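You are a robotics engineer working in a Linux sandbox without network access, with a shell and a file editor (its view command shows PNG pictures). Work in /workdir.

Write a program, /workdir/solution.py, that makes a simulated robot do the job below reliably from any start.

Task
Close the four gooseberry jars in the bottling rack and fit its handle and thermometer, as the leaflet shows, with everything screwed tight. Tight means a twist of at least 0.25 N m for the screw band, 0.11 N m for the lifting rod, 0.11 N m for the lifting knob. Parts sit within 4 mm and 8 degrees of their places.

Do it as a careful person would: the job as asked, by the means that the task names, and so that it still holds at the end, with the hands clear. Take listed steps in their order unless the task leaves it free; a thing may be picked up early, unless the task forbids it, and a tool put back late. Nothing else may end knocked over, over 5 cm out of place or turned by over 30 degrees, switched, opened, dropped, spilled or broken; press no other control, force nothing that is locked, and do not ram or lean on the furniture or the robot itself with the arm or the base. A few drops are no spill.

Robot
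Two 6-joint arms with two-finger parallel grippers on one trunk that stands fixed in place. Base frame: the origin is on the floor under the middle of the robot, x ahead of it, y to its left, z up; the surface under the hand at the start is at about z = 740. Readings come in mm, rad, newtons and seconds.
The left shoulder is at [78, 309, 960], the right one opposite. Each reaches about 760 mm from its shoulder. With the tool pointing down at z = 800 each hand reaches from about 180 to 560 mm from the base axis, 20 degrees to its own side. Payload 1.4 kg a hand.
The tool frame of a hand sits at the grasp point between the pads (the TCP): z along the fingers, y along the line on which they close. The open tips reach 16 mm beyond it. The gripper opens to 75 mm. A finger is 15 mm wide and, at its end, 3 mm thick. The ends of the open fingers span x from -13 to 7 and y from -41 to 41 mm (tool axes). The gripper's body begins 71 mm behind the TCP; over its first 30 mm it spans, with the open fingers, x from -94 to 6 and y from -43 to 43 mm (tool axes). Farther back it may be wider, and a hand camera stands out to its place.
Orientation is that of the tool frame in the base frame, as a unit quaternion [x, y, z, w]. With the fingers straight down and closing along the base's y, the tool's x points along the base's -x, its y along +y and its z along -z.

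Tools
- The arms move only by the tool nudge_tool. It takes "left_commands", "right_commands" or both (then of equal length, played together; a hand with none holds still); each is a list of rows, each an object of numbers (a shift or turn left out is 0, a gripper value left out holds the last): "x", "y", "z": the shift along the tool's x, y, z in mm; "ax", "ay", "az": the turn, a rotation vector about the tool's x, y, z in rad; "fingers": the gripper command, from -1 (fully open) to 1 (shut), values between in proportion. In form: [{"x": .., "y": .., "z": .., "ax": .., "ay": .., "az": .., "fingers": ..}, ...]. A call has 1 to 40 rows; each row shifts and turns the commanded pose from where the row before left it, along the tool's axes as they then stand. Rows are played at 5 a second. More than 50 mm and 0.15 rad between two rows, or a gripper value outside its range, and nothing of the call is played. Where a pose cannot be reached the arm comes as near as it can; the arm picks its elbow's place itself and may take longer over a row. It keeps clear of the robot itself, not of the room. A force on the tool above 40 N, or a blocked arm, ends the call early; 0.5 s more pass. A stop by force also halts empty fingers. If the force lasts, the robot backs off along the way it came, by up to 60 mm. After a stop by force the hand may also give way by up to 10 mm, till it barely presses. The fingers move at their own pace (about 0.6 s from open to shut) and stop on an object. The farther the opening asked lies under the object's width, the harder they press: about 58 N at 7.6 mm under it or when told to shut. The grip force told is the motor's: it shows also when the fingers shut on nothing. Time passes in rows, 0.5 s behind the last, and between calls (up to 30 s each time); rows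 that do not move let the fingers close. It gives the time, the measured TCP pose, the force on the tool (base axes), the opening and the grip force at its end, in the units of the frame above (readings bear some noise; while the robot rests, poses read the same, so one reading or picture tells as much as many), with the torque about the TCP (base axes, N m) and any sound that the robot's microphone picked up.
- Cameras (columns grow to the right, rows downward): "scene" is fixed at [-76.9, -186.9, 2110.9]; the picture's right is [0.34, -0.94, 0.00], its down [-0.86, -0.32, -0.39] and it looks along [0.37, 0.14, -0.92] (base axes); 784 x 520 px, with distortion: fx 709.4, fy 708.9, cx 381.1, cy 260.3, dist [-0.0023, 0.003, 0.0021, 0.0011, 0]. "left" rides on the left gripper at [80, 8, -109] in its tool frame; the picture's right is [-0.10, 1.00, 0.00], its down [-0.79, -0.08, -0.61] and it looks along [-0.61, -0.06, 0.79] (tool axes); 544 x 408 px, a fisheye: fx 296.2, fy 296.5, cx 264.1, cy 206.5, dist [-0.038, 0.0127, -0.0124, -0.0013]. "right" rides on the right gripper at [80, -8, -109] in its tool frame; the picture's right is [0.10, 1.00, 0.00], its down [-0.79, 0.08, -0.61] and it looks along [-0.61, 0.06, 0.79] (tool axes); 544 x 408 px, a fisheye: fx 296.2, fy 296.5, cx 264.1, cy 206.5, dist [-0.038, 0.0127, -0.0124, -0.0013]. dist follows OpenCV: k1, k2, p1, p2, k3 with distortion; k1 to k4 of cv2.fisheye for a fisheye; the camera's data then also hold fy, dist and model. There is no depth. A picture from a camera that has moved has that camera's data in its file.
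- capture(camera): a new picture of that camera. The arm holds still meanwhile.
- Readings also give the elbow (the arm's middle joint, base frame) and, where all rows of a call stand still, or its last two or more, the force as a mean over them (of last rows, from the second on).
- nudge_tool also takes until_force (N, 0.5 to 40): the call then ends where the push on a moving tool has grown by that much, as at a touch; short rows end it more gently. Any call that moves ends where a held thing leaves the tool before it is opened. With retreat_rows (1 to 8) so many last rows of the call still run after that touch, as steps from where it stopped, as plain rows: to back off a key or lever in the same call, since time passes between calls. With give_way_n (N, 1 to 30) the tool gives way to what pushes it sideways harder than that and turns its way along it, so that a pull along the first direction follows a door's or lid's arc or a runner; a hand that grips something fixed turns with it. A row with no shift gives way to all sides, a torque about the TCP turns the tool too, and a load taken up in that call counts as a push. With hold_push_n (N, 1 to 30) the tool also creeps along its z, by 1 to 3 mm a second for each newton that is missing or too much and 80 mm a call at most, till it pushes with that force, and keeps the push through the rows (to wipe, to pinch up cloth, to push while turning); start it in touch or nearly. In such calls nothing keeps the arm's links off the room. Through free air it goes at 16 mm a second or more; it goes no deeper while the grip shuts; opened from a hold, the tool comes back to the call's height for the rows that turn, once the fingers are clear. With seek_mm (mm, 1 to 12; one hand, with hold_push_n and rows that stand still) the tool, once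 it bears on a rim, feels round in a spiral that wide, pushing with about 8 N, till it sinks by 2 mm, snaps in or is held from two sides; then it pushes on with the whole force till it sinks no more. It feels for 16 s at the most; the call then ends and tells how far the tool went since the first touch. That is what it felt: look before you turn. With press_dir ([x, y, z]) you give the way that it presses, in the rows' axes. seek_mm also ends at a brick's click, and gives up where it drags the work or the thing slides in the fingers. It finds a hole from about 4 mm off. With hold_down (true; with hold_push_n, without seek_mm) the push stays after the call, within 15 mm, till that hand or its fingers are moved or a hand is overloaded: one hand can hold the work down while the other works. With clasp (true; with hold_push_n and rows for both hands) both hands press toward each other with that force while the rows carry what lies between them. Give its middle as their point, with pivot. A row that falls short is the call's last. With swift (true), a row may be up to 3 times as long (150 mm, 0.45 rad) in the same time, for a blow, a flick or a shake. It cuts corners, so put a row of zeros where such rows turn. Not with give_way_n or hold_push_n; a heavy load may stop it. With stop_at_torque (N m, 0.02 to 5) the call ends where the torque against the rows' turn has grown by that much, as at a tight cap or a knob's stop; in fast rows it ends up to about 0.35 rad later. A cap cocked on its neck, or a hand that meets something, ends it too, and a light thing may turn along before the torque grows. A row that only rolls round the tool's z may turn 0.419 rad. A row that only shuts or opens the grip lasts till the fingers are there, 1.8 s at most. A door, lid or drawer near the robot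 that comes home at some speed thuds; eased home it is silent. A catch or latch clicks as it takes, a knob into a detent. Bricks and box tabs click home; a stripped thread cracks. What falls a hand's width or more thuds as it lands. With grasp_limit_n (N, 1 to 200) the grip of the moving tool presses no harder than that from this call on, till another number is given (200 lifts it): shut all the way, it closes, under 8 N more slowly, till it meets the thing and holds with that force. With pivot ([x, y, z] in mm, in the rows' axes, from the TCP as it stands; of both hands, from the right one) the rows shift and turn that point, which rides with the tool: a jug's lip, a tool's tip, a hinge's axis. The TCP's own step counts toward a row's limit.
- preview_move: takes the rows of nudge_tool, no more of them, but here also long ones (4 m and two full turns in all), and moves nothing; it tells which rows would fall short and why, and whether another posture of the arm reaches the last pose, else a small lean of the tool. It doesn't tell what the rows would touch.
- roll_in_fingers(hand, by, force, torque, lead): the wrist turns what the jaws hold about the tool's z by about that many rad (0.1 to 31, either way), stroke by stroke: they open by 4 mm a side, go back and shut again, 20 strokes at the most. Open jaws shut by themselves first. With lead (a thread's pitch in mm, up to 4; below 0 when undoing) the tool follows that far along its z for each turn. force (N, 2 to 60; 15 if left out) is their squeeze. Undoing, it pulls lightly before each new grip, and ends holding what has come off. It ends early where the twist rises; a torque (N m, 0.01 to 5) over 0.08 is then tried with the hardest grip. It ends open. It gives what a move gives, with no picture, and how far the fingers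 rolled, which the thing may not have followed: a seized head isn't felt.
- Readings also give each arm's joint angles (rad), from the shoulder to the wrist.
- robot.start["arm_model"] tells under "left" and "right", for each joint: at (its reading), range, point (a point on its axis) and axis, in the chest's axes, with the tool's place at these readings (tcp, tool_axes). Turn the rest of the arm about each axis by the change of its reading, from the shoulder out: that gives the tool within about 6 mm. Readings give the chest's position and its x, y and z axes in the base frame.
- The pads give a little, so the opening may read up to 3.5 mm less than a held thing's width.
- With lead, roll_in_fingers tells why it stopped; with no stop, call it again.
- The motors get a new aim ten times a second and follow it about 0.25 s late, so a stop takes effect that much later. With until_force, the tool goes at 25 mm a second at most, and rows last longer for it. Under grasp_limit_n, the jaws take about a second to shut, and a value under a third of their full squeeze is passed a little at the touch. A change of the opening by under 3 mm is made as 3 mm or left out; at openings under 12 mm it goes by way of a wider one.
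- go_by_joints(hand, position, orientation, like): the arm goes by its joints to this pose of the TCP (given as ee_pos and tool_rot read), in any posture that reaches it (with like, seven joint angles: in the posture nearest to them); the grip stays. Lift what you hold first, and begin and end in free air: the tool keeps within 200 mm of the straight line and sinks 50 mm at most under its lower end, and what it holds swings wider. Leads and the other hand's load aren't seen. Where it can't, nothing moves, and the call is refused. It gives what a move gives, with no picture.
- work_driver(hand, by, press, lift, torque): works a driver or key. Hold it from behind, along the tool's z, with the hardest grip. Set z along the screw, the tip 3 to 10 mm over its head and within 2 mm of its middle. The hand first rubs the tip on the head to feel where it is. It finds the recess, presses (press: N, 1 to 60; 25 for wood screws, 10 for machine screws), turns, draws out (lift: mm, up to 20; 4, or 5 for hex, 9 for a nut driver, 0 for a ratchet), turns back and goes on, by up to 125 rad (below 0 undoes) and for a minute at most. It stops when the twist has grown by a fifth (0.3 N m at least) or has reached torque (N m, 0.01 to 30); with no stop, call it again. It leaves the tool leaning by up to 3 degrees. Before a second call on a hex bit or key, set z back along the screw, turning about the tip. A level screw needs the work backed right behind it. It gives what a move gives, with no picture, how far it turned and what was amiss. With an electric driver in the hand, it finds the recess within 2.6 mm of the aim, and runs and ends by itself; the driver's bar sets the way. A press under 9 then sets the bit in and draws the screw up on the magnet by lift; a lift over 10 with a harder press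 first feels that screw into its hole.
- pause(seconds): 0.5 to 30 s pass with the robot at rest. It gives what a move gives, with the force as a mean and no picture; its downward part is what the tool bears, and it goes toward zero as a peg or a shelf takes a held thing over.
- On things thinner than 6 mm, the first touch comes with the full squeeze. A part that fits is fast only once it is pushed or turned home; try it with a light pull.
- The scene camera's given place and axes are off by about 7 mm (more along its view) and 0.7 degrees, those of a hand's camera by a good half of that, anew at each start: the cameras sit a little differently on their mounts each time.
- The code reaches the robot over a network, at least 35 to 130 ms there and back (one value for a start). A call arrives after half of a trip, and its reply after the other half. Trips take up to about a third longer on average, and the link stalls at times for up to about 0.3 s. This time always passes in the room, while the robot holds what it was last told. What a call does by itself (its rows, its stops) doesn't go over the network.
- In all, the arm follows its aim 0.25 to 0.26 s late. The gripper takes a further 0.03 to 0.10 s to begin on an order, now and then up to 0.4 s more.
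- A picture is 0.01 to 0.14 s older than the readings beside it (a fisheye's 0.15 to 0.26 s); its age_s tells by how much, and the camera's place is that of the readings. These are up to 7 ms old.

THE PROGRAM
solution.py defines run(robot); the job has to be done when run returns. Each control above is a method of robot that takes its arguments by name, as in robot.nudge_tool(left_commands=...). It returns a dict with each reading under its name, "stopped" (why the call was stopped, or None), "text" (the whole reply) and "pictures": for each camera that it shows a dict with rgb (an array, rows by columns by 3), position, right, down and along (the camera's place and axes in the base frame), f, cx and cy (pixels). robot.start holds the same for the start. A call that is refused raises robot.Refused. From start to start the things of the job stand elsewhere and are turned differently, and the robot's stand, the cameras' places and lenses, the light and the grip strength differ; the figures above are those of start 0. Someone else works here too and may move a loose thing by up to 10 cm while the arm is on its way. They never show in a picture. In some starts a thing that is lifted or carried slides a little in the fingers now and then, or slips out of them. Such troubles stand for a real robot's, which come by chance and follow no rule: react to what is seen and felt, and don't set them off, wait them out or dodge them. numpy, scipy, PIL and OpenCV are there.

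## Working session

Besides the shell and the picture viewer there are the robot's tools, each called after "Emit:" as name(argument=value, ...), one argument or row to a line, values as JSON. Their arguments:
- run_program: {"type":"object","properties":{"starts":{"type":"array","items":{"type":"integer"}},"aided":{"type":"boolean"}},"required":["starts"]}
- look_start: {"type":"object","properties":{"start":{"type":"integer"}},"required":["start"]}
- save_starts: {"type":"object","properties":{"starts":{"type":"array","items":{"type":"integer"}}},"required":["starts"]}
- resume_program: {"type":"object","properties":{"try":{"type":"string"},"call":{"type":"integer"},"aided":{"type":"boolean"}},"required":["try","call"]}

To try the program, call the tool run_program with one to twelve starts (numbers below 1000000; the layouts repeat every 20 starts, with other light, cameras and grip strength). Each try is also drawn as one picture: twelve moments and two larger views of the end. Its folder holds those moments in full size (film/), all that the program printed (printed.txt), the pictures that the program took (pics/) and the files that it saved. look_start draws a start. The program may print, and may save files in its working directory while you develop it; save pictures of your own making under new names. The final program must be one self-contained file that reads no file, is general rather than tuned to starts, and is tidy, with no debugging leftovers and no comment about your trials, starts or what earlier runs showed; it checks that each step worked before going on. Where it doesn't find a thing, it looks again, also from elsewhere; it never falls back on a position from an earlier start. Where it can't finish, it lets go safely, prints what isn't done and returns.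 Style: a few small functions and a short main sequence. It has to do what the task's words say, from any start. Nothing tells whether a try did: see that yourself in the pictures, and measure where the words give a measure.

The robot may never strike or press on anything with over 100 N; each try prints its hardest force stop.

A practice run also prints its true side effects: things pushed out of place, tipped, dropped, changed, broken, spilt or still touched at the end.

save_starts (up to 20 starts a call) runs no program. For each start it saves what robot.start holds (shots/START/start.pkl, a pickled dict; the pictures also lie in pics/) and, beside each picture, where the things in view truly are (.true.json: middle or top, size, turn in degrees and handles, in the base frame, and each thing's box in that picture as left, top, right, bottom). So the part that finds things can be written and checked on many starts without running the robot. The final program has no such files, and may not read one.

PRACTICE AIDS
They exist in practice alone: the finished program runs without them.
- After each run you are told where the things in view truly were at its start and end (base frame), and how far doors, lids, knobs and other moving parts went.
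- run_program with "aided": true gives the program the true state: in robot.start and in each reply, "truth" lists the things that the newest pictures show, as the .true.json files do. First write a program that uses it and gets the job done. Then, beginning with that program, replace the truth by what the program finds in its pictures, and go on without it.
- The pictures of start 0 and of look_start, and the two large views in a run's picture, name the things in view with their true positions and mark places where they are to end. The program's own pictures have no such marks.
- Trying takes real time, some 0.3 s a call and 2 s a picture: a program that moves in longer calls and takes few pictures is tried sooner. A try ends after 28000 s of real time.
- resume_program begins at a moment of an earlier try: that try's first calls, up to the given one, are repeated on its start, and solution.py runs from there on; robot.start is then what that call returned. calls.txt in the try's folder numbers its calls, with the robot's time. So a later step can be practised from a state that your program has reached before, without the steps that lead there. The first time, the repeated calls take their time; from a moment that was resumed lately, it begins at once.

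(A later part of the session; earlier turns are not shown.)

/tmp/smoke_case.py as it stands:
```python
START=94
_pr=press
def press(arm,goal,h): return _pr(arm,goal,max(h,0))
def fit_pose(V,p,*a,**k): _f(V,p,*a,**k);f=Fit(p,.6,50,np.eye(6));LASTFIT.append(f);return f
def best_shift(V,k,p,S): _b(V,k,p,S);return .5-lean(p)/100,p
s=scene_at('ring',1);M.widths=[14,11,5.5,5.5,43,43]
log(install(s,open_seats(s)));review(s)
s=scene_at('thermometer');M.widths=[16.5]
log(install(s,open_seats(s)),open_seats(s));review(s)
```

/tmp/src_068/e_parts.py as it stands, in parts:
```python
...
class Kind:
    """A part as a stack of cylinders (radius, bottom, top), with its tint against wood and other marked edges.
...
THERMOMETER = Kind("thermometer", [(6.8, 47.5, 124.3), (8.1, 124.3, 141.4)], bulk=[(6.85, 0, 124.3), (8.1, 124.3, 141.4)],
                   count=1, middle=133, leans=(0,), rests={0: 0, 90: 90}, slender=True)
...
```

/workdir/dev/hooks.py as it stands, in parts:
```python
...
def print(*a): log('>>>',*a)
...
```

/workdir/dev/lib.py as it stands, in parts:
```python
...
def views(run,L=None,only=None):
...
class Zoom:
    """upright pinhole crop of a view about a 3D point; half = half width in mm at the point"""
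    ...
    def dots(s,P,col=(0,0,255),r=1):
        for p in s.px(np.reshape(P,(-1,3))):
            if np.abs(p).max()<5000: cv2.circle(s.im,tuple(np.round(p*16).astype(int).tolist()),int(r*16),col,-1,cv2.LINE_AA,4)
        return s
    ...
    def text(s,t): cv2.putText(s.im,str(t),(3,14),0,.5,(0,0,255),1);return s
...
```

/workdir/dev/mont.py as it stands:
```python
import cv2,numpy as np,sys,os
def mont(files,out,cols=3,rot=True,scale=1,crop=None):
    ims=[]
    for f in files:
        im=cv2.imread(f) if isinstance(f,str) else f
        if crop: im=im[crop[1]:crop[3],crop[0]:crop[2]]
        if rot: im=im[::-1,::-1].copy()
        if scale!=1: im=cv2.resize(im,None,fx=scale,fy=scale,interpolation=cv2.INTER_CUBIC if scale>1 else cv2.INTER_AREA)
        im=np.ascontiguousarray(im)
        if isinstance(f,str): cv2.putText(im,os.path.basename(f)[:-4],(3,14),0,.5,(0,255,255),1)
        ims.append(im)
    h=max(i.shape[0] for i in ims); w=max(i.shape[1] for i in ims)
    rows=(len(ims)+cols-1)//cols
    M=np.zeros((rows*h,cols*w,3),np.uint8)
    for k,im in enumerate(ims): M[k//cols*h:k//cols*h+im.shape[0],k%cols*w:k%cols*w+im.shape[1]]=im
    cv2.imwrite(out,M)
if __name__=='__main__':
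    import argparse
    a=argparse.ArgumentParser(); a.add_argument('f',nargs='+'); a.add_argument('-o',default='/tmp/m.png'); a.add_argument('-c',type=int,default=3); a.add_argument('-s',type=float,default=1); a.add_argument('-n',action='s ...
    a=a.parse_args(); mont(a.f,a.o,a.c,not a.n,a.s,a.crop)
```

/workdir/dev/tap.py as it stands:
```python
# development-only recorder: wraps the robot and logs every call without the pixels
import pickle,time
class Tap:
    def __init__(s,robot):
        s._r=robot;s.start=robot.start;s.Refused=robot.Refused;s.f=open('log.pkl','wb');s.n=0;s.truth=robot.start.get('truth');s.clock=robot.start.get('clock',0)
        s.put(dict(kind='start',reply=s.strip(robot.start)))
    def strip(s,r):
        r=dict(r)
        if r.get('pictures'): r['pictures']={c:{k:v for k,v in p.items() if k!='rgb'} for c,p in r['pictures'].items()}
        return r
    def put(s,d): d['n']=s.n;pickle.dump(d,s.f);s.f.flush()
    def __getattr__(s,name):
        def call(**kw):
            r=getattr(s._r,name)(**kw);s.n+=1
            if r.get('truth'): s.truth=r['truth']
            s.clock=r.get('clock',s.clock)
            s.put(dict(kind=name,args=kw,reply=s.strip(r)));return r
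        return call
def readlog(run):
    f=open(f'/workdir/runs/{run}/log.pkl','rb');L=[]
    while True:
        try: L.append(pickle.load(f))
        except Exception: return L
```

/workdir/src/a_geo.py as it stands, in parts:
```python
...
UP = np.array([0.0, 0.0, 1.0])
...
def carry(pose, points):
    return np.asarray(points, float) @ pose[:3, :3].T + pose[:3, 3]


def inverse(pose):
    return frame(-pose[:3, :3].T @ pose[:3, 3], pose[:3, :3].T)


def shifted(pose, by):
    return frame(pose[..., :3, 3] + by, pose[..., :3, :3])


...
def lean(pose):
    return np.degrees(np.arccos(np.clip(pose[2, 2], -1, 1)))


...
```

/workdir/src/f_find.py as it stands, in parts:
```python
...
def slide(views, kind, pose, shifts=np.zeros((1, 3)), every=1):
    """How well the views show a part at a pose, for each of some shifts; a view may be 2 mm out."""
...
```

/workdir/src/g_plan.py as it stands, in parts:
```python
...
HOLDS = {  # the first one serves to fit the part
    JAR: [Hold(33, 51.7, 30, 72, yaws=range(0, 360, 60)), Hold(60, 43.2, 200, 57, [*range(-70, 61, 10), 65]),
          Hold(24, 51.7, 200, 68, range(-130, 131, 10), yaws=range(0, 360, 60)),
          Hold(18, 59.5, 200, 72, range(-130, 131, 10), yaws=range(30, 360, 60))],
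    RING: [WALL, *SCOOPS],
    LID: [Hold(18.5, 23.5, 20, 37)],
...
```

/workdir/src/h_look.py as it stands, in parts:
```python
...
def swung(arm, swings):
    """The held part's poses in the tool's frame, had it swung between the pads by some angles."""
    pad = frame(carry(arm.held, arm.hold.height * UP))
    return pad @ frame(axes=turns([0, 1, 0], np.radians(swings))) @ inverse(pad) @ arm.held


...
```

Emit:
run_program(
  starts=[94,95,97,98,87,91,96,80,82,83],
  aided=true,
)

```text
start 94: the program ran to its end; ended at 1039 s after 624 calls; force stops 0; side effects: none; picture: runs/070_start94/film.png
truly, at the start (base frame, mm): bottling rack middle [536.0, -171.0, 765.0], turned -87.0 degrees; gooseberry jar middle [419.0, -378.0, 786.0], turned -46.0 degrees; rubber ring middle [385.0, -15.0, 764.0], turned -90.0 degrees; glass lid middle [390.0, 192.0, 755.0], turned 163.0 degrees; gooseberry jar middle [370.0, -186.0, 776.0], turned -176.0 degrees; rubber ring middle [460.0, -15.0, 764.0], turned -90.0 degrees; glass lid middle [460.0, 60.0, 761.0], turned -90.0 degrees; gooseberry jar middle [552.0, -407.0, 786.0], turned 178.0 degrees; rubber ring middle [535.0, -15.0, 764.0], turned -90.0 degrees; glass lid middle [535.0, 60.0, 761.0], turned -90.0 degrees; gooseberry jar middle [636.0, -351.0, 786.0], turned -45.0 degrees; rubber ring middle [610.0, -15.0, 764.0], turned -90.0 degrees; glass lid middle [513.0, 213.0, 751.0], turned 94.0 degrees; bottling thermometer middle [610.0, 135.0, 821.0], turned -90.0 degrees; screw band middle [376.0, -544.0, 757.0], turned -152.0 degrees; screw band middle [460.0, -483.0, 760.0], turned -90.0 degrees
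truly, at the end (base frame, mm): bottling rack middle [536.0, -171.0, 765.0], turned -87.0 degrees; gooseberry jar middle [585.0, -216.0, 784.0], turned -29.0 degrees; rubber ring middle [585.0, -215.0, 820.0], turned -140.0 degrees; glass lid middle [391.0, 192.0, 755.0], turned 164.0 degrees; gooseberry jar middle [491.0, -220.0, 784.0], turned 153.0 degrees; rubber ring middle [581.0, -121.0, 820.0], turned -117.0 degrees; glass lid middle [461.0, 60.0, 761.0], turned -90.0 degrees; gooseberry jar middle [581.0, -122.0, 784.0], turned -147.0 degrees; rubber ring middle [491.0, -220.0, 820.0], turned -161.0 degrees; glass lid middle [536.0, 60.0, 761.0], turned -90.0 degrees; gooseberry jar middle [487.0, -125.0, 784.0], turned -26.0 degrees; rubber ring middle [486.0, -125.0, 820.0], turned -112.0 degrees; glass lid middle [513.0, 213.0, 751.0], turned 94.0 degrees; bottling thermometer middle [612.0, -167.0, 819.0], turned -105.0 degrees; screw band middle [376.0, -544.0, 757.0], turned -152.0 degrees; screw band middle [460.0, -483.0, 760.0], turned -90.0 degrees

start 95: the program ran to its end; ended at 1033 s after 581 calls; force stops 0; side effects: none; picture: runs/070_start95/film.png
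truly, at the start (base frame, mm): bottling rack middle [519.0, 62.0, 765.0], turned -101.0 degrees; gooseberry jar middle [451.0, -124.0, 786.0], turned -41.0 degrees; rubber ring middle [384.0, 254.0, 764.0], turned -87.0 degrees; glass lid middle [394.0, 378.0, 761.0], turned -4.0 degrees; gooseberry jar middle [558.0, -155.0, 786.0], turned 107.0 degrees; rubber ring middle [459.0, 258.0, 764.0], turned -87.0 degrees; glass lid middle [455.0, 333.0, 761.0], turned -87.0 degrees; gooseberry jar middle [646.0, -73.0, 783.0], turned 177.0 degrees; rubber ring middle [534.0, 262.0, 764.0], turned -87.0 degrees; glass lid middle [530.0, 337.0, 761.0], turned -87.0 degrees; gooseberry jar middle [549.0, -314.0, 776.0], turned 133.0 degrees; rubber ring middle [609.0, 265.0, 764.0], turned -87.0 degrees; glass lid middle [662.0, 363.0, 752.0], turned -76.0 degrees; bottling thermometer middle [602.0, 415.0, 821.0], turned -87.0 degrees; screw band middle [360.0, -308.0, 756.0], turned 165.0 degrees; screw band middle [463.0, -239.0, 760.0], turned -86.0 degrees
truly, at the end (base frame, mm): bottling rack middle [519.0, 62.0, 765.0], turned -101.0 degrees; gooseberry jar middle [574.0, 99.0, 784.0], turned 20.0 degrees; rubber ring middle [557.0, 7.0, 820.0], turned -98.0 degrees; glass lid middle [395.0, 378.0, 761.0], turned -4.0 degrees; gooseberry jar middle [464.0, 26.0, 784.0], turned 139.0 degrees; rubber ring middle [575.0, 99.0, 820.0], turned -118.0 degrees; glass lid middle [456.0, 333.0, 761.0], turned -87.0 degrees; gooseberry jar middle [482.0, 117.0, 784.0], turned 138.0 degrees; rubber ring middle [464.0, 25.0, 820.0], turned -130.0 degrees; glass lid middle [531.0, 337.0, 761.0], turned -87.0 degrees; gooseberry jar middle [557.0, 7.0, 784.0], turned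 -160.0 degrees; rubber ring middle [482.0, 116.0, 820.0], turned -78.0 degrees; glass lid middle [663.0, 363.0, 752.0], turned -76.0 degrees; bottling thermometer middle [595.0, 48.0, 819.0], turned -121.0 degrees; screw band middle [360.0, -308.0, 756.0], turned 165.0 degrees; screw band middle [463.0, -239.0, 760.0], turned -86.0 degrees

start 97: the program ran to its end; ended at 898 s after 506 calls; force stops 0; side effects: none; picture: runs/070_start97/film.png
truly, at the start (base frame, mm): bottling rack middle [394.0, 22.0, 765.0], turned -89.0 degrees; gooseberry jar middle [256.0, -375.0, 776.0], turned 160.0 degrees; rubber ring middle [285.0, 185.0, 764.0], turned -90.0 degrees; glass lid middle [251.0, 1.0, 751.0], turned 3.0 degrees; gooseberry jar middle [551.0, -88.0, 776.0], turned -90.0 degrees; rubber ring middle [360.0, 185.0, 764.0], turned -90.0 degrees; glass lid middle [360.0, 260.0, 761.0], turned -90.0 degrees; gooseberry jar middle [601.0, -336.0, 776.0], turned -56.0 degrees; rubber ring middle [435.0, 185.0, 764.0], turned -90.0 degrees; glass lid middle [435.0, 260.0, 761.0], turned -90.0 degrees; gooseberry jar middle [491.0, -365.0, 776.0], turned 117.0 degrees; rubber ring middle [510.0, 185.0, 764.0], turned -90.0 degrees; glass lid middle [601.0, 374.0, 751.0], turned 52.0 degrees; bottling thermometer middle [510.0, 335.0, 821.0], turned -90.0 degrees; screw band middle [273.0, -118.0, 756.0], turned -115.0 degrees; screw band middle [360.0, -283.0, 760.0], turned -90.0 degrees
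truly, at the end (base frame, mm): bottling rack middle [394.0, 22.0, 765.0], turned -89.0 degrees; gooseberry jar middle [348.0, -26.0, 784.0], turned -148.0 degrees; rubber ring middle [347.0, 68.0, 820.0], turned -141.0 degrees; glass lid middle [251.0, 1.0, 751.0], turned 3.0 degrees; gooseberry jar middle [440.0, 71.0, 784.0], turned -30.0 degrees; rubber ring middle [348.0, -26.0, 820.0], turned -122.0 degrees; glass lid middle [360.0, 258.0, 761.0], turned -90.0 degrees; gooseberry jar middle [347.0, 69.0, 784.0], turned 31.0 degrees; rubber ring middle [440.0, 71.0, 820.0], turned -135.0 degrees; glass lid middle [435.0, 258.0, 761.0], turned -90.0 degrees; gooseberry jar middle [441.0, -23.0, 784.0], turned -149.0 degrees; rubber ring middle [442.0, -24.0, 820.0], turned -104.0 degrees; glass lid middle [601.0, 374.0, 751.0], turned 52.0 degrees; bottling thermometer middle [470.0, 24.0, 819.0], turned -126.0 degrees; screw band middle [273.0, -118.0, 756.0], turned -115.0 degrees; screw band middle [360.0, -283.0, 760.0], turned -90.0 degrees

start 98: the program ran to its end; ended at 1064 s after 567 calls; force stops 0; side effects: none; picture: runs/070_start98/film.png
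truly, at the start (base frame, mm): bottling rack middle [467.0, -28.0, 765.0], turned -88.0 degrees; gooseberry jar middle [308.0, -170.0, 781.0], turned 126.0 degrees; rubber ring middle [335.0, 135.0, 764.0], turned -90.0 degrees; glass lid middle [329.0, 376.0, 751.0], turned 54.0 degrees; gooseberry jar middle [449.0, -213.0, 786.0], turned 1.0 degrees; rubber ring middle [410.0, 135.0, 764.0], turned -90.0 degrees; glass lid middle [410.0, 210.0, 761.0], turned -90.0 degrees; gooseberry jar middle [621.0, -414.0, 776.0], turned 101.0 degrees; rubber ring middle [485.0, 135.0, 764.0], turned -90.0 degrees; glass lid middle [485.0, 210.0, 761.0], turned -90.0 degrees; gooseberry jar middle [627.0, -257.0, 782.0], turned 138.0 degrees; rubber ring middle [560.0, 135.0, 764.0], turned -90.0 degrees; glass lid middle [604.0, 34.0, 751.0], turned -110.0 degrees; bottling thermometer middle [560.0, 285.0, 821.0], turned -90.0 degrees; screw band middle [299.0, -315.0, 760.0], turned -4.0 degrees; screw band middle [410.0, -342.0, 760.0], turned -89.0 degrees
truly, at the end (base frame, mm): bottling rack middle [467.0, -28.0, 765.0], turned -88.0 degrees; gooseberry jar middle [514.0, 21.0, 784.0], turned 152.0 degrees; rubber ring middle [515.0, -74.0, 820.0], turned -66.0 degrees; glass lid middle [329.0, 376.0, 751.0], turned 54.0 degrees; gooseberry jar middle [515.0, -74.0, 784.0], turned 33.0 degrees; rubber ring middle [514.0, 21.0, 820.0], turned -81.0 degrees; glass lid middle [412.0, 206.0, 761.0], turned -89.0 degrees; gooseberry jar middle [422.0, -77.0, 784.0], turned 151.0 degrees; rubber ring middle [422.0, -77.0, 820.0], turned -113.0 degrees; glass lid middle [487.0, 206.0, 761.0], turned -89.0 degrees; gooseberry jar middle [419.0, 17.0, 784.0], turned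 -150.0 degrees; rubber ring middle [420.0, 17.0, 820.0], turned -157.0 degrees; glass lid middle [604.0, 34.0, 751.0], turned -110.0 degrees; bottling thermometer middle [544.0, -26.0, 819.0], turned -115.0 degrees; screw band middle [298.0, -314.0, 760.0], turned -4.0 degrees; screw band middle [410.0, -342.0, 760.0], turned -89.0 degrees

start 87: the program ran to its end; ended at 489 s after 248 calls; force stops 0; side effects: none; picture: runs/070_start87/film.png
truly, at the start (base frame, mm): bottling rack middle [509.0, 61.0, 765.0], turned -86.0 degrees; gooseberry jar middle [380.0, -137.0, 786.0], turned -82.0 degrees; rubber ring middle [385.0, 235.0, 764.0], turned -90.0 degrees; glass lid middle [652.0, 317.0, 761.0], turned -133.0 degrees; gooseberry jar middle [510.0, -36.0, 773.0], turned -1.0 degrees; rubber ring middle [460.0, 235.0, 764.0], turned -90.0 degrees; glass lid middle [460.0, 310.0, 761.0], turned -90.0 degrees; gooseberry jar middle [716.0, -142.0, 776.0], turned 46.0 degrees; rubber ring middle [535.0, 235.0, 764.0], turned -90.0 degrees; glass lid middle [535.0, 310.0, 761.0], turned -90.0 degrees; gooseberry jar middle [620.0, -137.0, 786.0], turned -90.0 degrees; rubber ring middle [610.0, 235.0, 764.0], turned -90.0 degrees; glass lid middle [671.0, 459.0, 751.0], turned 66.0 degrees; bottling thermometer middle [610.0, 385.0, 821.0], turned -90.0 degrees; screw band middle [359.0, -11.0, 750.0], turned 42.0 degrees; screw band middle [460.0, -233.0, 760.0], turned -90.0 degrees
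truly, at the end (base frame, mm): bottling rack middle [509.0, 61.0, 765.0], turned -86.0 degrees; gooseberry jar middle [380.0, -137.0, 786.0], turned -82.0 degrees; rubber ring middle [563.0, 457.0, 742.0], turned -68.0 degrees; glass lid middle [652.0, 317.0, 761.0], turned -133.0 degrees; gooseberry jar middle [510.0, -36.0, 773.0], turned -1.0 degrees; rubber ring middle [362.0, 135.0, 742.0], turned -89.0 degrees; glass lid middle [460.0, 309.0, 761.0], turned -90.0 degrees; gooseberry jar middle [716.0, -142.0, 776.0], turned 46.0 degrees; rubber ring middle [527.0, -144.0, 752.0], turned -149.0 degrees; glass lid middle [535.0, 310.0, 761.0], turned -90.0 degrees; gooseberry jar middle [620.0, -137.0, 786.0], turned -90.0 degrees; rubber ring middle [390.0, -285.0, 750.0], turned -137.0 degrees; glass lid middle [671.0, 459.0, 751.0], turned 66.0 degrees; bottling thermometer middle [584.0, 67.0, 819.0], turned -125.0 degrees; screw band middle [359.0, -11.0, 750.0], turned 42.0 degrees; screw band middle [460.0, -233.0, 760.0], turned -90.0 degrees

start 91: the program ran to its end; ended at 1203 s after 851 calls; force stops 0; side effects: br thermometer on the floor; picture: runs/070_start91/film.png
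truly, at the start (base frame, mm): bottling rack middle [516.0, -75.0, 765.0], turned -84.0 degrees; gooseberry jar middle [664.0, -138.0, 776.0], turned 0.0 degrees; rubber ring middle [391.0, 108.0, 764.0], turned -84.0 degrees; glass lid middle [395.0, 329.0, 751.0], turned -74.0 degrees; gooseberry jar middle [349.0, -415.0, 786.0], turned 10.0 degrees; rubber ring middle [466.0, 117.0, 764.0], turned -84.0 degrees; glass lid middle [457.0, 191.0, 761.0], turned -84.0 degrees; gooseberry jar middle [391.0, -284.0, 786.0], turned 24.0 degrees; rubber ring middle [540.0, 125.0, 764.0], turned -84.0 degrees; glass lid middle [532.0, 200.0, 761.0], turned -84.0 degrees; gooseberry jar middle [353.0, -164.0, 776.0], turned -18.0 degrees; rubber ring middle [615.0, 134.0, 764.0], turned -84.0 degrees; glass lid middle [339.0, 221.0, 761.0], turned -84.0 degrees; bottling thermometer middle [598.0, 283.0, 821.0], turned -84.0 degrees; screw band middle [639.0, -458.0, 750.0], turned 16.0 degrees; screw band middle [457.0, -397.0, 760.0], turned -85.0 degrees
truly, at the end (base frame, mm): bottling rack middle [516.0, -75.0, 765.0], turned -84.0 degrees; gooseberry jar middle [664.0, -138.0, 776.0], turned 0.0 degrees; rubber ring middle [361.0, 36.0, 742.0], turned -102.0 degrees; glass lid middle [395.0, 330.0, 751.0], turned -74.0 degrees; gooseberry jar middle [349.0, -415.0, 786.0], turned 10.0 degrees; rubber ring middle [481.0, 57.0, 747.0], turned -100.0 degrees; glass lid middle [460.0, 192.0, 761.0], turned -83.0 degrees; gooseberry jar middle [391.0, -284.0, 786.0], turned 24.0 degrees; rubber ring middle [377.0, -25.0, 742.0], turned -133.0 degrees; glass lid middle [534.0, 201.0, 761.0], turned -83.0 degrees; gooseberry jar middle [353.0, -164.0, 776.0],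 turned -18.0 degrees; rubber ring middle [396.0, 181.0, 752.0], turned -82.0 degrees; glass lid middle [333.0, 219.0, 758.0], turned -82.0 degrees; bottling thermometer middle [-284.0, 186.0, 8.0], turned -84.0 degrees; screw band middle [639.0, -458.0, 750.0], turned 16.0 degrees; screw band middle [457.0, -397.0, 760.0], turned -85.0 degrees

start 96: the program ran to its end; ended at 546 s after 271 calls; force stops 0; side effects: none; picture: runs/070_start96/film.png
truly, at the start (base frame, mm): bottling rack middle [511.0, -197.0, 765.0], turned -88.0 degrees; gooseberry jar middle [446.0, -582.0, 776.0], turned -54.0 degrees; rubber ring middle [385.0, -15.0, 764.0], turned -90.0 degrees; glass lid middle [651.0, -148.0, 751.0], turned -98.0 degrees; gooseberry jar middle [481.0, -355.0, 786.0], turned -84.0 degrees; rubber ring middle [460.0, -15.0, 764.0], turned -90.0 degrees; glass lid middle [460.0, 60.0, 761.0], turned -90.0 degrees; gooseberry jar middle [693.0, -376.0, 776.0], turned 173.0 degrees; rubber ring middle [535.0, -15.0, 764.0], turned -90.0 degrees; glass lid middle [535.0, 60.0, 761.0], turned -90.0 degrees; gooseberry jar middle [361.0, -211.0, 776.0], turned 135.0 degrees; rubber ring middle [610.0, -15.0, 764.0], turned -90.0 degrees; glass lid middle [603.0, 216.0, 751.0], turned -144.0 degrees; bottling thermometer middle [610.0, 135.0, 821.0], turned -90.0 degrees; screw band middle [679.0, -554.0, 750.0], turned -19.0 degrees; screw band middle [460.0, -483.0, 760.0], turned -90.0 degrees
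truly, at the end (base frame, mm): bottling rack middle [511.0, -197.0, 765.0], turned -88.0 degrees; gooseberry jar middle [446.0, -582.0, 776.0], turned -54.0 degrees; rubber ring middle [400.0, -400.0, 752.0], turned -149.0 degrees; glass lid middle [651.0, -148.0, 751.0], turned -98.0 degrees; gooseberry jar middle [481.0, -355.0, 786.0], turned -84.0 degrees; rubber ring middle [377.0, -298.0, 742.0], turned -140.0 degrees; glass lid middle [461.0, 60.0, 761.0], turned -90.0 degrees; gooseberry jar middle [693.0, -376.0, 776.0], turned 173.0 degrees; rubber ring middle [404.0, 221.0, 742.0], turned -80.0 degrees; glass lid middle [536.0, 60.0, 761.0], turned -90.0 degrees; gooseberry jar middle [361.0, -211.0, 776.0], turned 135.0 degrees; rubber ring middle [402.0, -89.0, 742.0], turned -169.0 degrees; glass lid middle [603.0, 216.0, 751.0], turned -144.0 degrees; bottling thermometer middle [587.0, -194.0, 820.0], turned -118.0 degrees; screw band middle [679.0, -554.0, 750.0], turned -19.0 degrees; screw band middle [460.0, -483.0, 760.0], turned -90.0 degrees

start 80: the program ran to its end; ended at 596 s after 305 calls; force stops 0; side effects: none; picture: runs/070_start80/film.png
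truly, at the start (base frame, mm): bottling rack middle [437.0, -76.0, 765.0], turned -94.0 degrees; gooseberry jar middle [324.0, -470.0, 776.0], turned 68.0 degrees; rubber ring middle [285.0, 85.0, 764.0], turned -90.0 degrees; glass lid middle [255.0, 27.0, 752.0], turned 80.0 degrees; gooseberry jar middle [611.0, -277.0, 776.0], turned 149.0 degrees; rubber ring middle [360.0, 85.0, 764.0], turned -90.0 degrees; glass lid middle [360.0, 160.0, 761.0], turned -90.0 degrees; gooseberry jar middle [527.0, -476.0, 776.0], turned 65.0 degrees; rubber ring middle [435.0, 85.0, 764.0], turned -90.0 degrees; glass lid middle [435.0, 160.0, 761.0], turned -90.0 degrees; gooseberry jar middle [249.0, -190.0, 776.0], turned -98.0 degrees; rubber ring middle [510.0, 85.0, 764.0], turned -90.0 degrees; glass lid middle [380.0, 293.0, 752.0], turned -110.0 degrees; bottling thermometer middle [510.0, 235.0, 821.0], turned -90.0 degrees; screw band middle [257.0, -346.0, 760.0], turned -45.0 degrees; screw band middle [360.0, -383.0, 760.0], turned -90.0 degrees
truly, at the end (base frame, mm): bottling rack middle [437.0, -76.0, 765.0], turned -94.0 degrees; gooseberry jar middle [324.0, -470.0, 776.0], turned 68.0 degrees; rubber ring middle [339.0, -191.0, 742.0], turned -135.0 degrees; glass lid middle [257.0, 27.0, 752.0], turned 72.0 degrees; gooseberry jar middle [611.0, -277.0, 776.0], turned 149.0 degrees; rubber ring middle [359.0, -296.0, 752.0], turned -141.0 degrees; glass lid middle [363.0, 161.0, 761.0], turned -89.0 degrees; gooseberry jar middle [527.0, -476.0, 776.0], turned 65.0 degrees; rubber ring middle [296.0, -58.0, 742.0], turned -50.0 degrees; glass lid middle [438.0, 163.0, 761.0], turned -89.0 degrees; gooseberry jar middle [249.0, -190.0, 776.0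], turned -98.0 degrees; rubber ring middle [515.0, 90.0, 764.0], turned -98.0 degrees; glass lid middle [380.0, 295.0, 752.0], turned -108.0 degrees; bottling thermometer middle [513.0, -82.0, 820.0], turned -113.0 degrees; screw band middle [257.0, -346.0, 760.0], turned -45.0 degrees; screw band middle [360.0, -383.0, 760.0], turned -90.0 degrees

start 82: the program ran to its end; ended at 839 s after 434 calls; force stops 0; side effects: none; picture: runs/070_start82/film.png
truly, at the start (base frame, mm): bottling rack middle [492.0, -180.0, 765.0], turned -99.0 degrees; gooseberry jar middle [388.0, -350.0, 786.0], turned -111.0 degrees; rubber ring middle [385.0, -15.0, 764.0], turned -90.0 degrees; glass lid middle [512.0, 145.0, 761.0], turned 94.0 degrees; gooseberry jar middle [370.0, -576.0, 776.0], turned -171.0 degrees; rubber ring middle [460.0, -15.0, 764.0], turned -90.0 degrees; glass lid middle [460.0, 60.0, 761.0], turned -90.0 degrees; gooseberry jar middle [594.0, -266.0, 766.0], turned -89.0 degrees; rubber ring middle [535.0, -15.0, 764.0], turned -90.0 degrees; glass lid middle [535.0, 60.0, 761.0], turned -90.0 degrees; gooseberry jar middle [569.0, -549.0, 776.0], turned 118.0 degrees; rubber ring middle [610.0, -15.0, 764.0], turned -90.0 degrees; glass lid middle [532.0, 222.0, 751.0], turned 162.0 degrees; bottling thermometer middle [610.0, 135.0, 821.0], turned -90.0 degrees; screw band middle [385.0, -480.0, 760.0], turned -87.0 degrees; screw band middle [465.0, -476.0, 760.0], turned -87.0 degrees
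truly, at the end (base frame, mm): bottling rack middle [495.0, -184.0, 765.0], turned -99.0 degrees; gooseberry jar middle [388.0, -350.0, 786.0], turned -111.0 degrees; rubber ring middle [481.0, -380.0, 752.0], turned -146.0 degrees; glass lid middle [513.0, 145.0, 761.0], turned 94.0 degrees; gooseberry jar middle [370.0, -576.0, 776.0], turned -171.0 degrees; rubber ring middle [536.0, -238.0, 750.0], turned -98.0 degrees; glass lid middle [461.0, 60.0, 761.0], turned -90.0 degrees; gooseberry jar middle [595.0, -271.0, 766.0], turned -89.0 degrees; rubber ring middle [567.0, -383.0, 752.0], turned -157.0 degrees; glass lid middle [529.0, 66.0, 761.0], turned -77.0 degrees; gooseberry jar middle [569.0, -549.0, 776.0], turned 118.0 degrees; rubber ring middle [444.0, 221.0, 742.0], turned -47.0 degrees; glass lid middle [532.0, 222.0, 751.0], turned 162.0 degrees; bottling thermometer middle [571.0, -196.0, 819.0], turned -95.0 degrees; screw band middle [385.0, -480.0, 760.0], turned -87.0 degrees; screw band middle [465.0, -476.0, 760.0], turned -87.0 degrees

start 83: the program ran to its end; ended at 471 s after 238 calls; force stops 0; side effects: none; picture: runs/070_start83/film.png
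truly, at the start (base frame, mm): bottling rack middle [470.0, -125.0, 765.0], turned -92.0 degrees; gooseberry jar middle [302.0, -300.0, 786.0], turned 66.0 degrees; rubber ring middle [335.0, 35.0, 764.0], turned -90.0 degrees; glass lid middle [598.0, 103.0, 761.0], turned 141.0 degrees; gooseberry jar middle [310.0, -195.0, 776.0], turned -134.0 degrees; rubber ring middle [410.0, 35.0, 764.0], turned -90.0 degrees; glass lid middle [410.0, 110.0, 761.0], turned -90.0 degrees; gooseberry jar middle [299.0, -416.0, 786.0], turned -8.0 degrees; rubber ring middle [485.0, 35.0, 764.0], turned -90.0 degrees; glass lid middle [485.0, 110.0, 761.0], turned -90.0 degrees; gooseberry jar middle [316.0, -523.0, 776.0], turned -48.0 degrees; rubber ring middle [560.0, 35.0, 764.0], turned -90.0 degrees; glass lid middle [548.0, 244.0, 754.0], turned -95.0 degrees; bottling thermometer middle [560.0, 185.0, 821.0], turned -90.0 degrees; screw band middle [389.0, -355.0, 760.0], turned -147.0 degrees; screw band middle [410.0, -433.0, 760.0], turned -90.0 degrees
truly, at the end (base frame, mm): bottling rack middle [470.0, -125.0, 765.0], turned -92.0 degrees; gooseberry jar middle [302.0, -300.0, 786.0], turned 66.0 degrees; rubber ring middle [343.0, 161.0, 752.0], turned -51.0 degrees; glass lid middle [600.0, 103.0, 761.0], turned 141.0 degrees; gooseberry jar middle [310.0, -195.0, 776.0], turned -134.0 degrees; rubber ring middle [322.0, -58.0, 742.0], turned -85.0 degrees; glass lid middle [365.0, 78.0, 761.0], turned -87.0 degrees; gooseberry jar middle [299.0, -416.0, 786.0], turned -8.0 degrees; rubber ring middle [479.0, -342.0, 752.0], turned -158.0 degrees; glass lid middle [487.0, 110.0, 761.0], turned -90.0 degrees; gooseberry jar middle [316.0, -523.0, 776.0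], turned -48.0 degrees; rubber ring middle [298.0, 282.0, 742.0], turned -23.0 degrees; glass lid middle [547.0, 245.0, 754.0], turned -94.0 degrees; bottling thermometer middle [545.0, -128.0, 820.0], turned -108.0 degrees; screw band middle [389.0, -355.0, 760.0], turned -147.0 degrees; screw band middle [410.0, -433.0, 760.0], turned -90.0 degrees
```

```bash
cd /workdir; for s in 94 95 97 98 87 91 96 80 82 83; do echo "--$s: $(awk '/leg . hold [12]/{if(r)printf " | "; r=1; printf "%s(%d) ",$4,$1} /leg . hold 0/{if(r==1)r=2} /== therm/{r=3} r==1&&/grip w/{printf "%s ",$5} r==1&&/load w/&&!/pad.*pad/{if(!l)printf "L%s ",$5} /lost|>>>/{if(r<3){$1=$2="";printf "[%s] ",substr($0,3,50)}}' runs/070_start$s/trace.txt | cut -c1-420)"; done; grep -h -A0 "REVIEW\|probe" runs/070_start9[4578]/trace.txt | awk '/probe/{printf "%s:",$4} /REVIEW/{printf "%s ",$5} END{print ""}'
```

```text
--94: r(179) 14.2 6.2 L6.2 L6.2  | r(250) 13.5 6.0 L6.0 L6.0  | r(321) 13.8 5.8 L5.8 L5.8  | r(388) 14.8 6.0 L6.0 L6.0 
--95: l(179) 15.4 5.8 L5.8 L5.8  | l(252) 19.5 13.4 15.4 4.5 L4.5 [>>> Trying again: the ring has slipped.] [>>> Trying again: the ring is not where it was.] [>>> Trying again: the left hand has met something ]  | l(384) 5.8 L5.8 L5.8  | l(449) 11.5 4.8 L4.8 L4.8 
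--97: l(173) 5.4 L4.8 L4.8  | l(241) 9.6 5.4 L5.4 L5.4  | l(313) 5.7 L5.7 L5.7  | l(380) 6.0 L5.7 L5.7 
--98: l(174) 14.3 0.0 [>>> Trying again: the fingers did not get the ring]  | l(193) 12.3 0.0 [>>> Trying again: the fingers did not get the ring]  | r(213) 5.6 L5.6 L5.6  | l(288) 5.6 L5.6 L5.6  | l(359) 5.9 L5.9 L5.9  | l(431) 11.5 5.9 L5.9 L5.9 
--87: l(71) 5.5 L5.5 L5.5  | l(97) 6.0 L6.0 L6.0  | l(124) 5.8 L5.8 L5.8  | l(150) 5.8 L5.8 L5.8 
--91: l(71) 14.5 0.0 [>>> the fingers did not get the ring]  | r(91) 13.8 6.0 L6.0 L6.0  | r(122) 11.8 6.0 L5.8 L5.8  | l(155) 10.7 5.4 L5.2 L5.2  | l(186) 13.3 5.8 L5.8 L5.8 
--96: r(70) 5.6 L5.6 L5.6  | r(95) 5.7 L5.7 L5.7  | l(119) 5.8 L5.9 L5.9  | r(147) 12.4 6.0 [>>> the fingers did not get the ring]  | l(170) 6.0 L6.0 L6.0 
--80: r(70) 15.0 0.0 [>>> the fingers did not get the ring]  | l(91) 0.0 [>>> the fingers did not get the ring]  | r(110) 16.9 6.4 L6.2 L6.2  | r(139) 5.5 L5.5 L5.5  | r(163) 15.1 5.9 L5.9 L5.9  | r(193) 10.4 0.0 [>>> the fingers did not get the ring]  | r(212) 15.0 0.0 [>>> the fingers did not get the ring]  | l(232) 11.2 0.8 [>>> the fingers did not get the ring] 
--82: r(70) 15.8 5.9 L5.6 L3.1 [>>> the right hand has met something on its way do] L3.1  | r(133) 17.4 5.9 L5.9 L5.9  | r(163) 5.9 L5.9 L5.9  | l(189) 0.0 [>>> the fingers did not get the ring]  | l(206) 0.0 [>>> the fingers did not get the ring]  | r(225) 5.6 L5.6 L5.6 
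--83: r(70) 6.0 L6.0 L6.0  | r(94) 13.4 6.2 L6.2 L6.2  | r(122) 5.5 L5.5 L5.8  | l(147) 5.5 L5.5 L5.5 
True:0.51 True:0.53 False:0.10 False:0.12 0.43 0.51 0.48 0.44 0.48 0.54 0.53 0.47 True:0.49 True:0.52 False:0.09 False:0.10 0.51 0.54 0.52 0.52 0.54 0.57 0.50 0.55 0.54 0.55 True:0.54 True:0.56 False:0.11 False:0.12 0.55 0.55 0.56 0.61 0.56 0.58 0.53 0.59 0.61 True:0.54 True:0.53 False:0.13 False:0.10 0.57 0.55 0.53 0.50 0.56 0.56 0.56 0.56 
```

```bash
cd /workdir; for s in 94 95 97 98 87 96 80 82 83 91; do echo "--$s"; sed -n '/== therm/,$p' runs/070_start$s/trace.txt | grep "WATCH\|>>>\|aim\|RACK" | sed -E 's/ +/ /g; s/sight \[[^]]*\]//; s/^ ?[0-9]+ [0-9]+ //; s/truth.*\] ?[0-9.]* y[-0-9.]* //; s/WATCH \[[^]]*\]/W/; s/aim \[[^]]*\]/A/' | paste -sd' ' | sed 's/ W/\nW/g' | head -5 | cut -c1-200; done
```

```text
--94
W[ 0. 1.2 -0. ] foot [-1.6 -0.6 -0.1] share 0.58 pitch 59  t0 A [-0.3 -2.1 -1.6] share 0.81
W[ 0. 0.1 -0. ] foot [-0.8 -0.4 -0. ] share 0.51 pitch 60  t2 A [-0.8 -2.4 -1.8] share 0.79
W[ 0. 1.2 -0. ] foot [-2.8 -1.1 -0.1] share 0.49 pitch 60  t1 A [-0.9 -2. -2.3] share 0.80
W[ 0. 1.1 -0. ] foot [-2.4 -1. -0.1] share 0.53 pitch 60  t1 A [-0.8 -2. -1.6] share 0.80
W[ 0. 0.9 -0. ] foot [-1.6 -0.6 -0. ] share 0.53 pitch 61  t1 A [-0. -2.4 -1.5] share 0.83 >>> Trying again: the thermometer does not go in.
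--95
W[-0. 0.8 0. ] foot [-4.1 2.2 0.1] share 0.51 pitch 34  t0 A [-2.6 0.7 -0.6] share 0.89
W[-0. -0.2 0. ] foot [ 1. -0.2 -0.1] share 0.47 pitch 36  t1 A [-2.1 0.3 -0.7] share 0.81
W[ 0. -0.2 -0. ] foot [ 0.7 -0.3 0.1] share 0.46 pitch 36  t1 A [-1.7 1.2 -0.5] share 0.93 >>> All done.
--97
W[ 0. 1.7 -0. ] foot [-3.2 2. 0. ] share 0.42 pitch 19  t1 A [-2.9 1. -0.4] share 0.94
W[-0. -0.9 0. ] foot [ 1.8 -1.4 -0.1] share 0.46 pitch 21  t2 A [-3.2 0.9 -0.1] share 0.98
W[-0.1 1. 0. ] foot [-2.1 1.8 -0.2] share 0.65 pitch 20  t1 A [-2.9 0.8 -0.4] share 0.96 >>> All done.
--98
W[-0. 1.9 0. ] foot [-2.8 2. -0. ] share 0.55 pitch 34  t1 A [-2.3 2. -0.4] share 0.90
W[-0.1 -0.9 0.1] foot [ 2.7 -1.6 -0. ] share 0.60 pitch 36  t2 A [-2. 0.3 0. ] share 0.93
W[-0. 0.9 0. ] foot [-1.9 1.3 -0. ] share 0.59 pitch 36  t1 A [-2.3 1.2 -0.1] share 0.88 >>> All done.
--87
W[-0.1 -1. 0. ] foot [ 1.9 -0.4 0.1] share 0.50 pitch 34  t1 A [-0.9 -0.2 -0.7] share 0.88
W[-0. -2. 0.] foot [ 4.9 -2.1 0. ] share 0.46 pitch 33  t2 A [-0.5 -0.4 -0.8] share 0.89
W[ 0. 1. -0.] foot [-2.6 1.3 0.2] share 0.46 pitch 32  t4 A [0.4 0.4 0.3] share 0.88
W[-0.1 0. 0. ] foot [ 0.4 0.1 -0.1] share 0.39 pitch 34  t3 A [-0.1 -0.7 -0.8] share 0.88
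W[-0. 3.1 0. ] foot [-5.2 2.8 0.4] share 0.57 pitch 33  t4 A [-0.2 -0.5 -0.5] share 0.87 >>> All done.
--96
W[ 0. -1.8 -0. ] foot [ 8. 2.5 -0.2] share 0.53 pitch 59  t0 A [-0.6 0.2 -2.5] share 0.86
W[ 0. 4. -0.1] foot [-6. -2.1 0.3] share 0.35 pitch 58  t0 A [-1.1 -0.8 -2.3] share 0.88
W[ 0. -0.2 -0.1] foot [ 0.1 -0.2 -0. ] share 0.34 pitch 62  t3 A [-1.2 -0.3 -2.3] share 0.91
W[ 0. 2.1 -0.1] foot [-2.6 -1.1 0.1] share 0.32 pitch 62  t1 A [-0.5 -0.4 -1.9] share 0.86 >>> Trying again: the thermometer does not seem to sit right. RACK found [0. 0. 0.][0. 0. 0.] [np.float64(0.2
--80
W[0. 0. 0.] foot [0. 0. 0.] share 0.25 pitch 45  t0 A [-1.8 0.6 0.6] share 0.90
W[0. 0. 0.] foot [0. 0. 0.] share 0.30 pitch 45  t1 A [-1.7 1.1 0.2] share 0.95
W[0. 0. 0.] foot [0. 0. 0.] share 0.21 pitch 45  t0 A [-1.2 1.2 0.2] share 0.96 >>> All done.
--82
W[-0. 12.1 0. ] foot [-20.3 21.4 3.1] share 0.34 pitch 60  t2 A [-1.9 2.2 -0.6] share 0.95
W[ 0. -0.1 -0. ] foot [-0.6 0.4 -0. ] share 0.31 pitch 73  t15 A [-1.8 1.8 -0.4] share 0.93
W[-0. 0. 0.] foot [0. 0. 0.] share 0.28 pitch 72  t14 A [-2.2 2.4 -0.5] share 0.94 >>> Trying again: the thermometer does not seem to sit right. RACK found [0. 0. 0.][0. 0. 0.] [np.float64(0.77), np.f
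W[ 0. -4.8 -0. ] foot [ 9.6 -10.5 0.5] share 0.50 pitch 60  t6 A [ 1.6 -1.7 -1.1] share 0.92 >>> Trying again: the left hand cannot reach [ 562. -185. 940.].
W[-0. 1. 0.] foot [-0.2 0.3 -0. ] share 0.45 pitch 38  t2 A [ 2.6 -5.4 -1.5] share 0.83 >>> All done.
--83
W[ 0. 0.1 -0. ] foot [-1.3 1.1 0.2] share 0.63 pitch 49  t1 A [-0.5 1.4 -0.6] share 0.97
W[ 0. -0.1 -0. ] foot [-0.3 0.2 0.1] share 0.63 pitch 50  t1 A [-0.9 1.7 -0.5] share 0.99
W[-0. 0.6 0. ] foot [-0.5 0.7 0.1] share 0.65 pitch 50  t0 A [-1. 1.7 -0.7] share 0.96
W[ 0. -0.9 -0. ] foot [ 1.5 -1.4 0.4] share 0.66 pitch 51  t1 A [-0.8 1.8 -0.5] share 0.93 >>> All done.
--91
W[-0.1 3.9 0.1] foot [-4.9 3.4 0.5] share 0.51 pitch 49  t1 A [-0.9 1.6 -0.2] share 0.89
W[ 0. 2.8 -0. ] foot [-3.6 2.3 0.3] share 0.45 pitch 54  t4 A [-0.8 2. -0.5] share 0.90
W[-0. 0.9 0. ] foot [-3. 2. 0.1] share 0.50 pitch 57  t6 A [-2.9 1.7 -2. ] share 0.89
W[ 0. 1. -0.] foot [ 0.1 -0.1 0.1] share 0.36 pitch 57  t7 A [-1. 1.7 -0.3] share 0.92 >>> Trying again: the thermometer does not go in. >>> Trying again: the left hand has met something on its way do
```

```bash
cd /workdir; cat > /tmp/a.py <<'EOF'
from lib import *
ims=[]
for st in (94,95,96,80,82,91):
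    run=f'070_start{st}';L=readlog(run);d=[d for d in L if d['kind']=='note' and d['what']=='watch'][0]
    v=views(run,L,lambda e:e['n']==d['views'][0])[0]
    t=[t for t in v.truth if 'thermo' in t['name']][0]
    z=Zoom(v,carry(d['before'],35*UP),125,620)
    z.dots(carry(d['before'],[[0,0,h] for h in (0,47,124)]),(0,255,0),1.5).dots(carry(d['pose'],[[0,0,h] for h in (0,47,124)]),(0,0,255),1.5).dots(t['centre'],(255,0,0),1.5)
    ims.append(z.text(st).im[:,200:420])
print(t)
cv2.imwrite('/tmp/m.png',np.hstack(ims))
EOF
dev/py /tmp/a.py
```

```text
{'name': 'bottling thermometer', 'centre': [591.0, -69.0, 887.0], 'size': [17.0, 17.0, 143.0], 'yaw': -101.0, 'tilt': 1, 'foot_top_z': [816.0, 959.0]}
```

View /tmp/m.png

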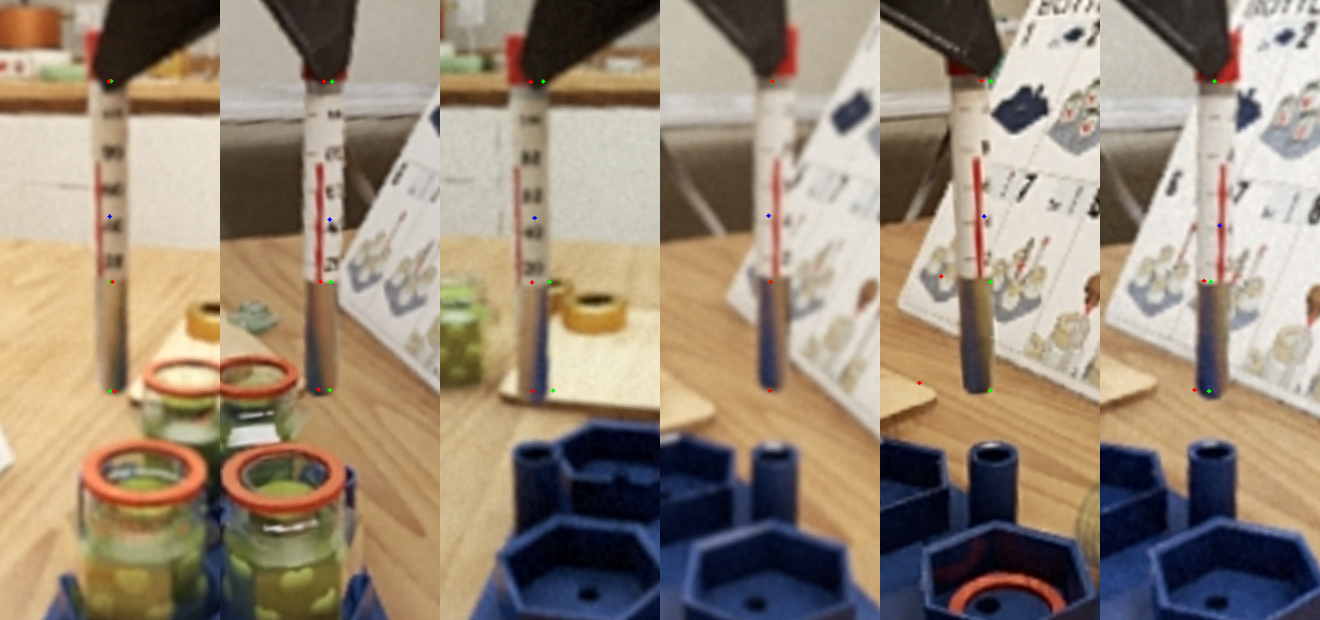

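```bash
cd /workdir; cat > /tmp/a.py <<'EOF'
from lib import *
STEM=Kind("stem", [(6.5, 0.5, 47.5), (6.8, 47.5, 122)])
ims=[]
for st in (94,95,97,98,87,96,80,82,83,91):
    run=f'070_start{st}';L=readlog(run);D=[d for d in L if d['kind']=='note' and d['what']=='watch'][:5]
    V=views(run,L,lambda e:e['n'] in [d['views'][0] for d in D])
    for d,v in zip(D,V):
        t=[t for t in v.truth if 'thermo' in t['name']]
        class A: held=inverse(d['tool'])@d['before'];hold=HOLDS[THERMOMETER][0]
        side=d['tool'][:3,1];steps=np.arange(-8,9);shifts=np.outer(steps,np.cross(UP,side));sw=np.arange(-16,17)
        P=d['tool']@swung(A,sw)
        S=np.array([slide([v],STEM,p,shifts) for p in P])-0.003*(np.abs(steps)+np.abs(sw)[:,None])
        i,j=np.unravel_index(S.argmax(),S.shape)
        fit=fit_pose([v],shifted(P[i],shifts[j]),STEM.outline,[1,1,0.5,.5,.5,.1],(3,2,2),131*UP)
        print(st,f'score {S.max():.2f} sw {sw[i]} sh {steps[j]} share {fit.share:.2f} lean {lean(fit.pose):.1f} t',t[0]['tilt'] if t else '',end=' | ')
        z=Zoom(v,carry(d['before'],55*UP),85,300)
        z.dots(carry(fit.pose,[[0,0,h] for h in (0,24,47,85,124)]),(0,255,0),1.2)
        ims.append(z.text(st).im[:,115:185])
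    print()
n=(len(ims)+1)//2;ims+=[ims[0]*0]*(2*n-len(ims))
cv2.imwrite('/tmp/m.png',np.vstack([np.hstack(ims[:n]),np.hstack(ims[n:])]))
EOF
dev/py /tmp/a.py | sed 's/score //g; s/share //g'
```

```text
94 0.27 sw 1 sh 0 0.49 lean 0.7 t 0 | 94 0.26 sw -1 sh 0 0.45 lean 1.1 t 2 | 94 0.29 sw 0 sh 0 0.53 lean 0.1 t 1 | 94 0.31 sw 0 sh 0 0.59 lean 0.2 t 1 | 94 0.27 sw 0 sh 0 0.50 lean 0.3 t 1 | 
95 0.22 sw 1 sh 1 0.64 lean 1.5 t 0 | 95 0.22 sw 0 sh -1 0.60 lean 0.3 t 1 | 95 0.22 sw -1 sh 0 0.54 lean 0.6 t 1 | 
97 0.20 sw 1 sh 0 0.70 lean 1.6 t 1 | 97 0.22 sw -1 sh 0 0.79 lean 1.4 t 2 | 97 0.20 sw 1 sh 0 0.62 lean 0.8 t 1 | 
98 0.19 sw 1 sh 0 0.67 lean 1.0 t 1 | 98 0.18 sw -1 sh 0 0.71 lean 1.2 t 2 | 98 0.20 sw 0 sh 0 0.63 lean 1.0 t 1 | 
87 0.25 sw 1 sh -1 0.63 lean 0.8 t 1 | 87 0.25 sw 1 sh -1 0.66 lean 1.5 t 2 | 87 0.22 sw 4 sh 0 0.62 lean 4.0 t 4 | 87 0.21 sw 3 sh 0 0.62 lean 2.5 t 3 | 87 0.26 sw 3 sh 0 0.67 lean 3.4 t 4 | 
96 0.27 sw -1 sh -4 0.77 lean 0.3 t 0 | 96 0.27 sw 0 sh 0 0.72 lean 0.6 t 0 | 96 0.28 sw -3 sh 2 0.85 lean 2.4 t 3 | 96 0.30 sw -1 sh 1 0.76 lean 0.5 t 1 | 
80 0.17 sw -1 sh 0 0.55 lean 0.6 t 0 | 80 0.16 sw -2 sh 0 0.59 lean 1.4 t 1 | 80 0.15 sw -1 sh 0 0.52 lean 1.0 t 0 | 
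82 0.16 sw -2 sh 8 0.49 lean 1.6 t 2 | 82 0.17 sw -14 sh 2 0.66 lean 14.2 t 15 | 82 0.16 sw -14 sh 3 0.63 lean 13.7 t 14 | 82 0.16 sw -5 sh -2 0.64 lean 5.6 t 6 | 82 0.25 sw 1 sh -1 0.79 lean 1.5 t 2 | 
83 0.18 sw 0 sh 0 0.54 lean 0.9 t 1 | 83 0.23 sw 0 sh 0 0.57 lean 0.5 t 1 | 83 0.18 sw 0 sh 0 0.66 lean 0.5 t 0 | 83 0.19 sw -1 sh 0 0.50 lean 1.6 t 1 | 
91 0.22 sw 0 sh 0 0.65 lean 0.7 t 1 | 91 0.20 sw -4 sh 1 0.70 lean 3.9 t 4 | 91 0.17 sw -6 sh 4 0.60 lean 5.9 t 6 | 91 0.18 sw -7 sh 1 0.63 lean 6.9 t 7 | 
```

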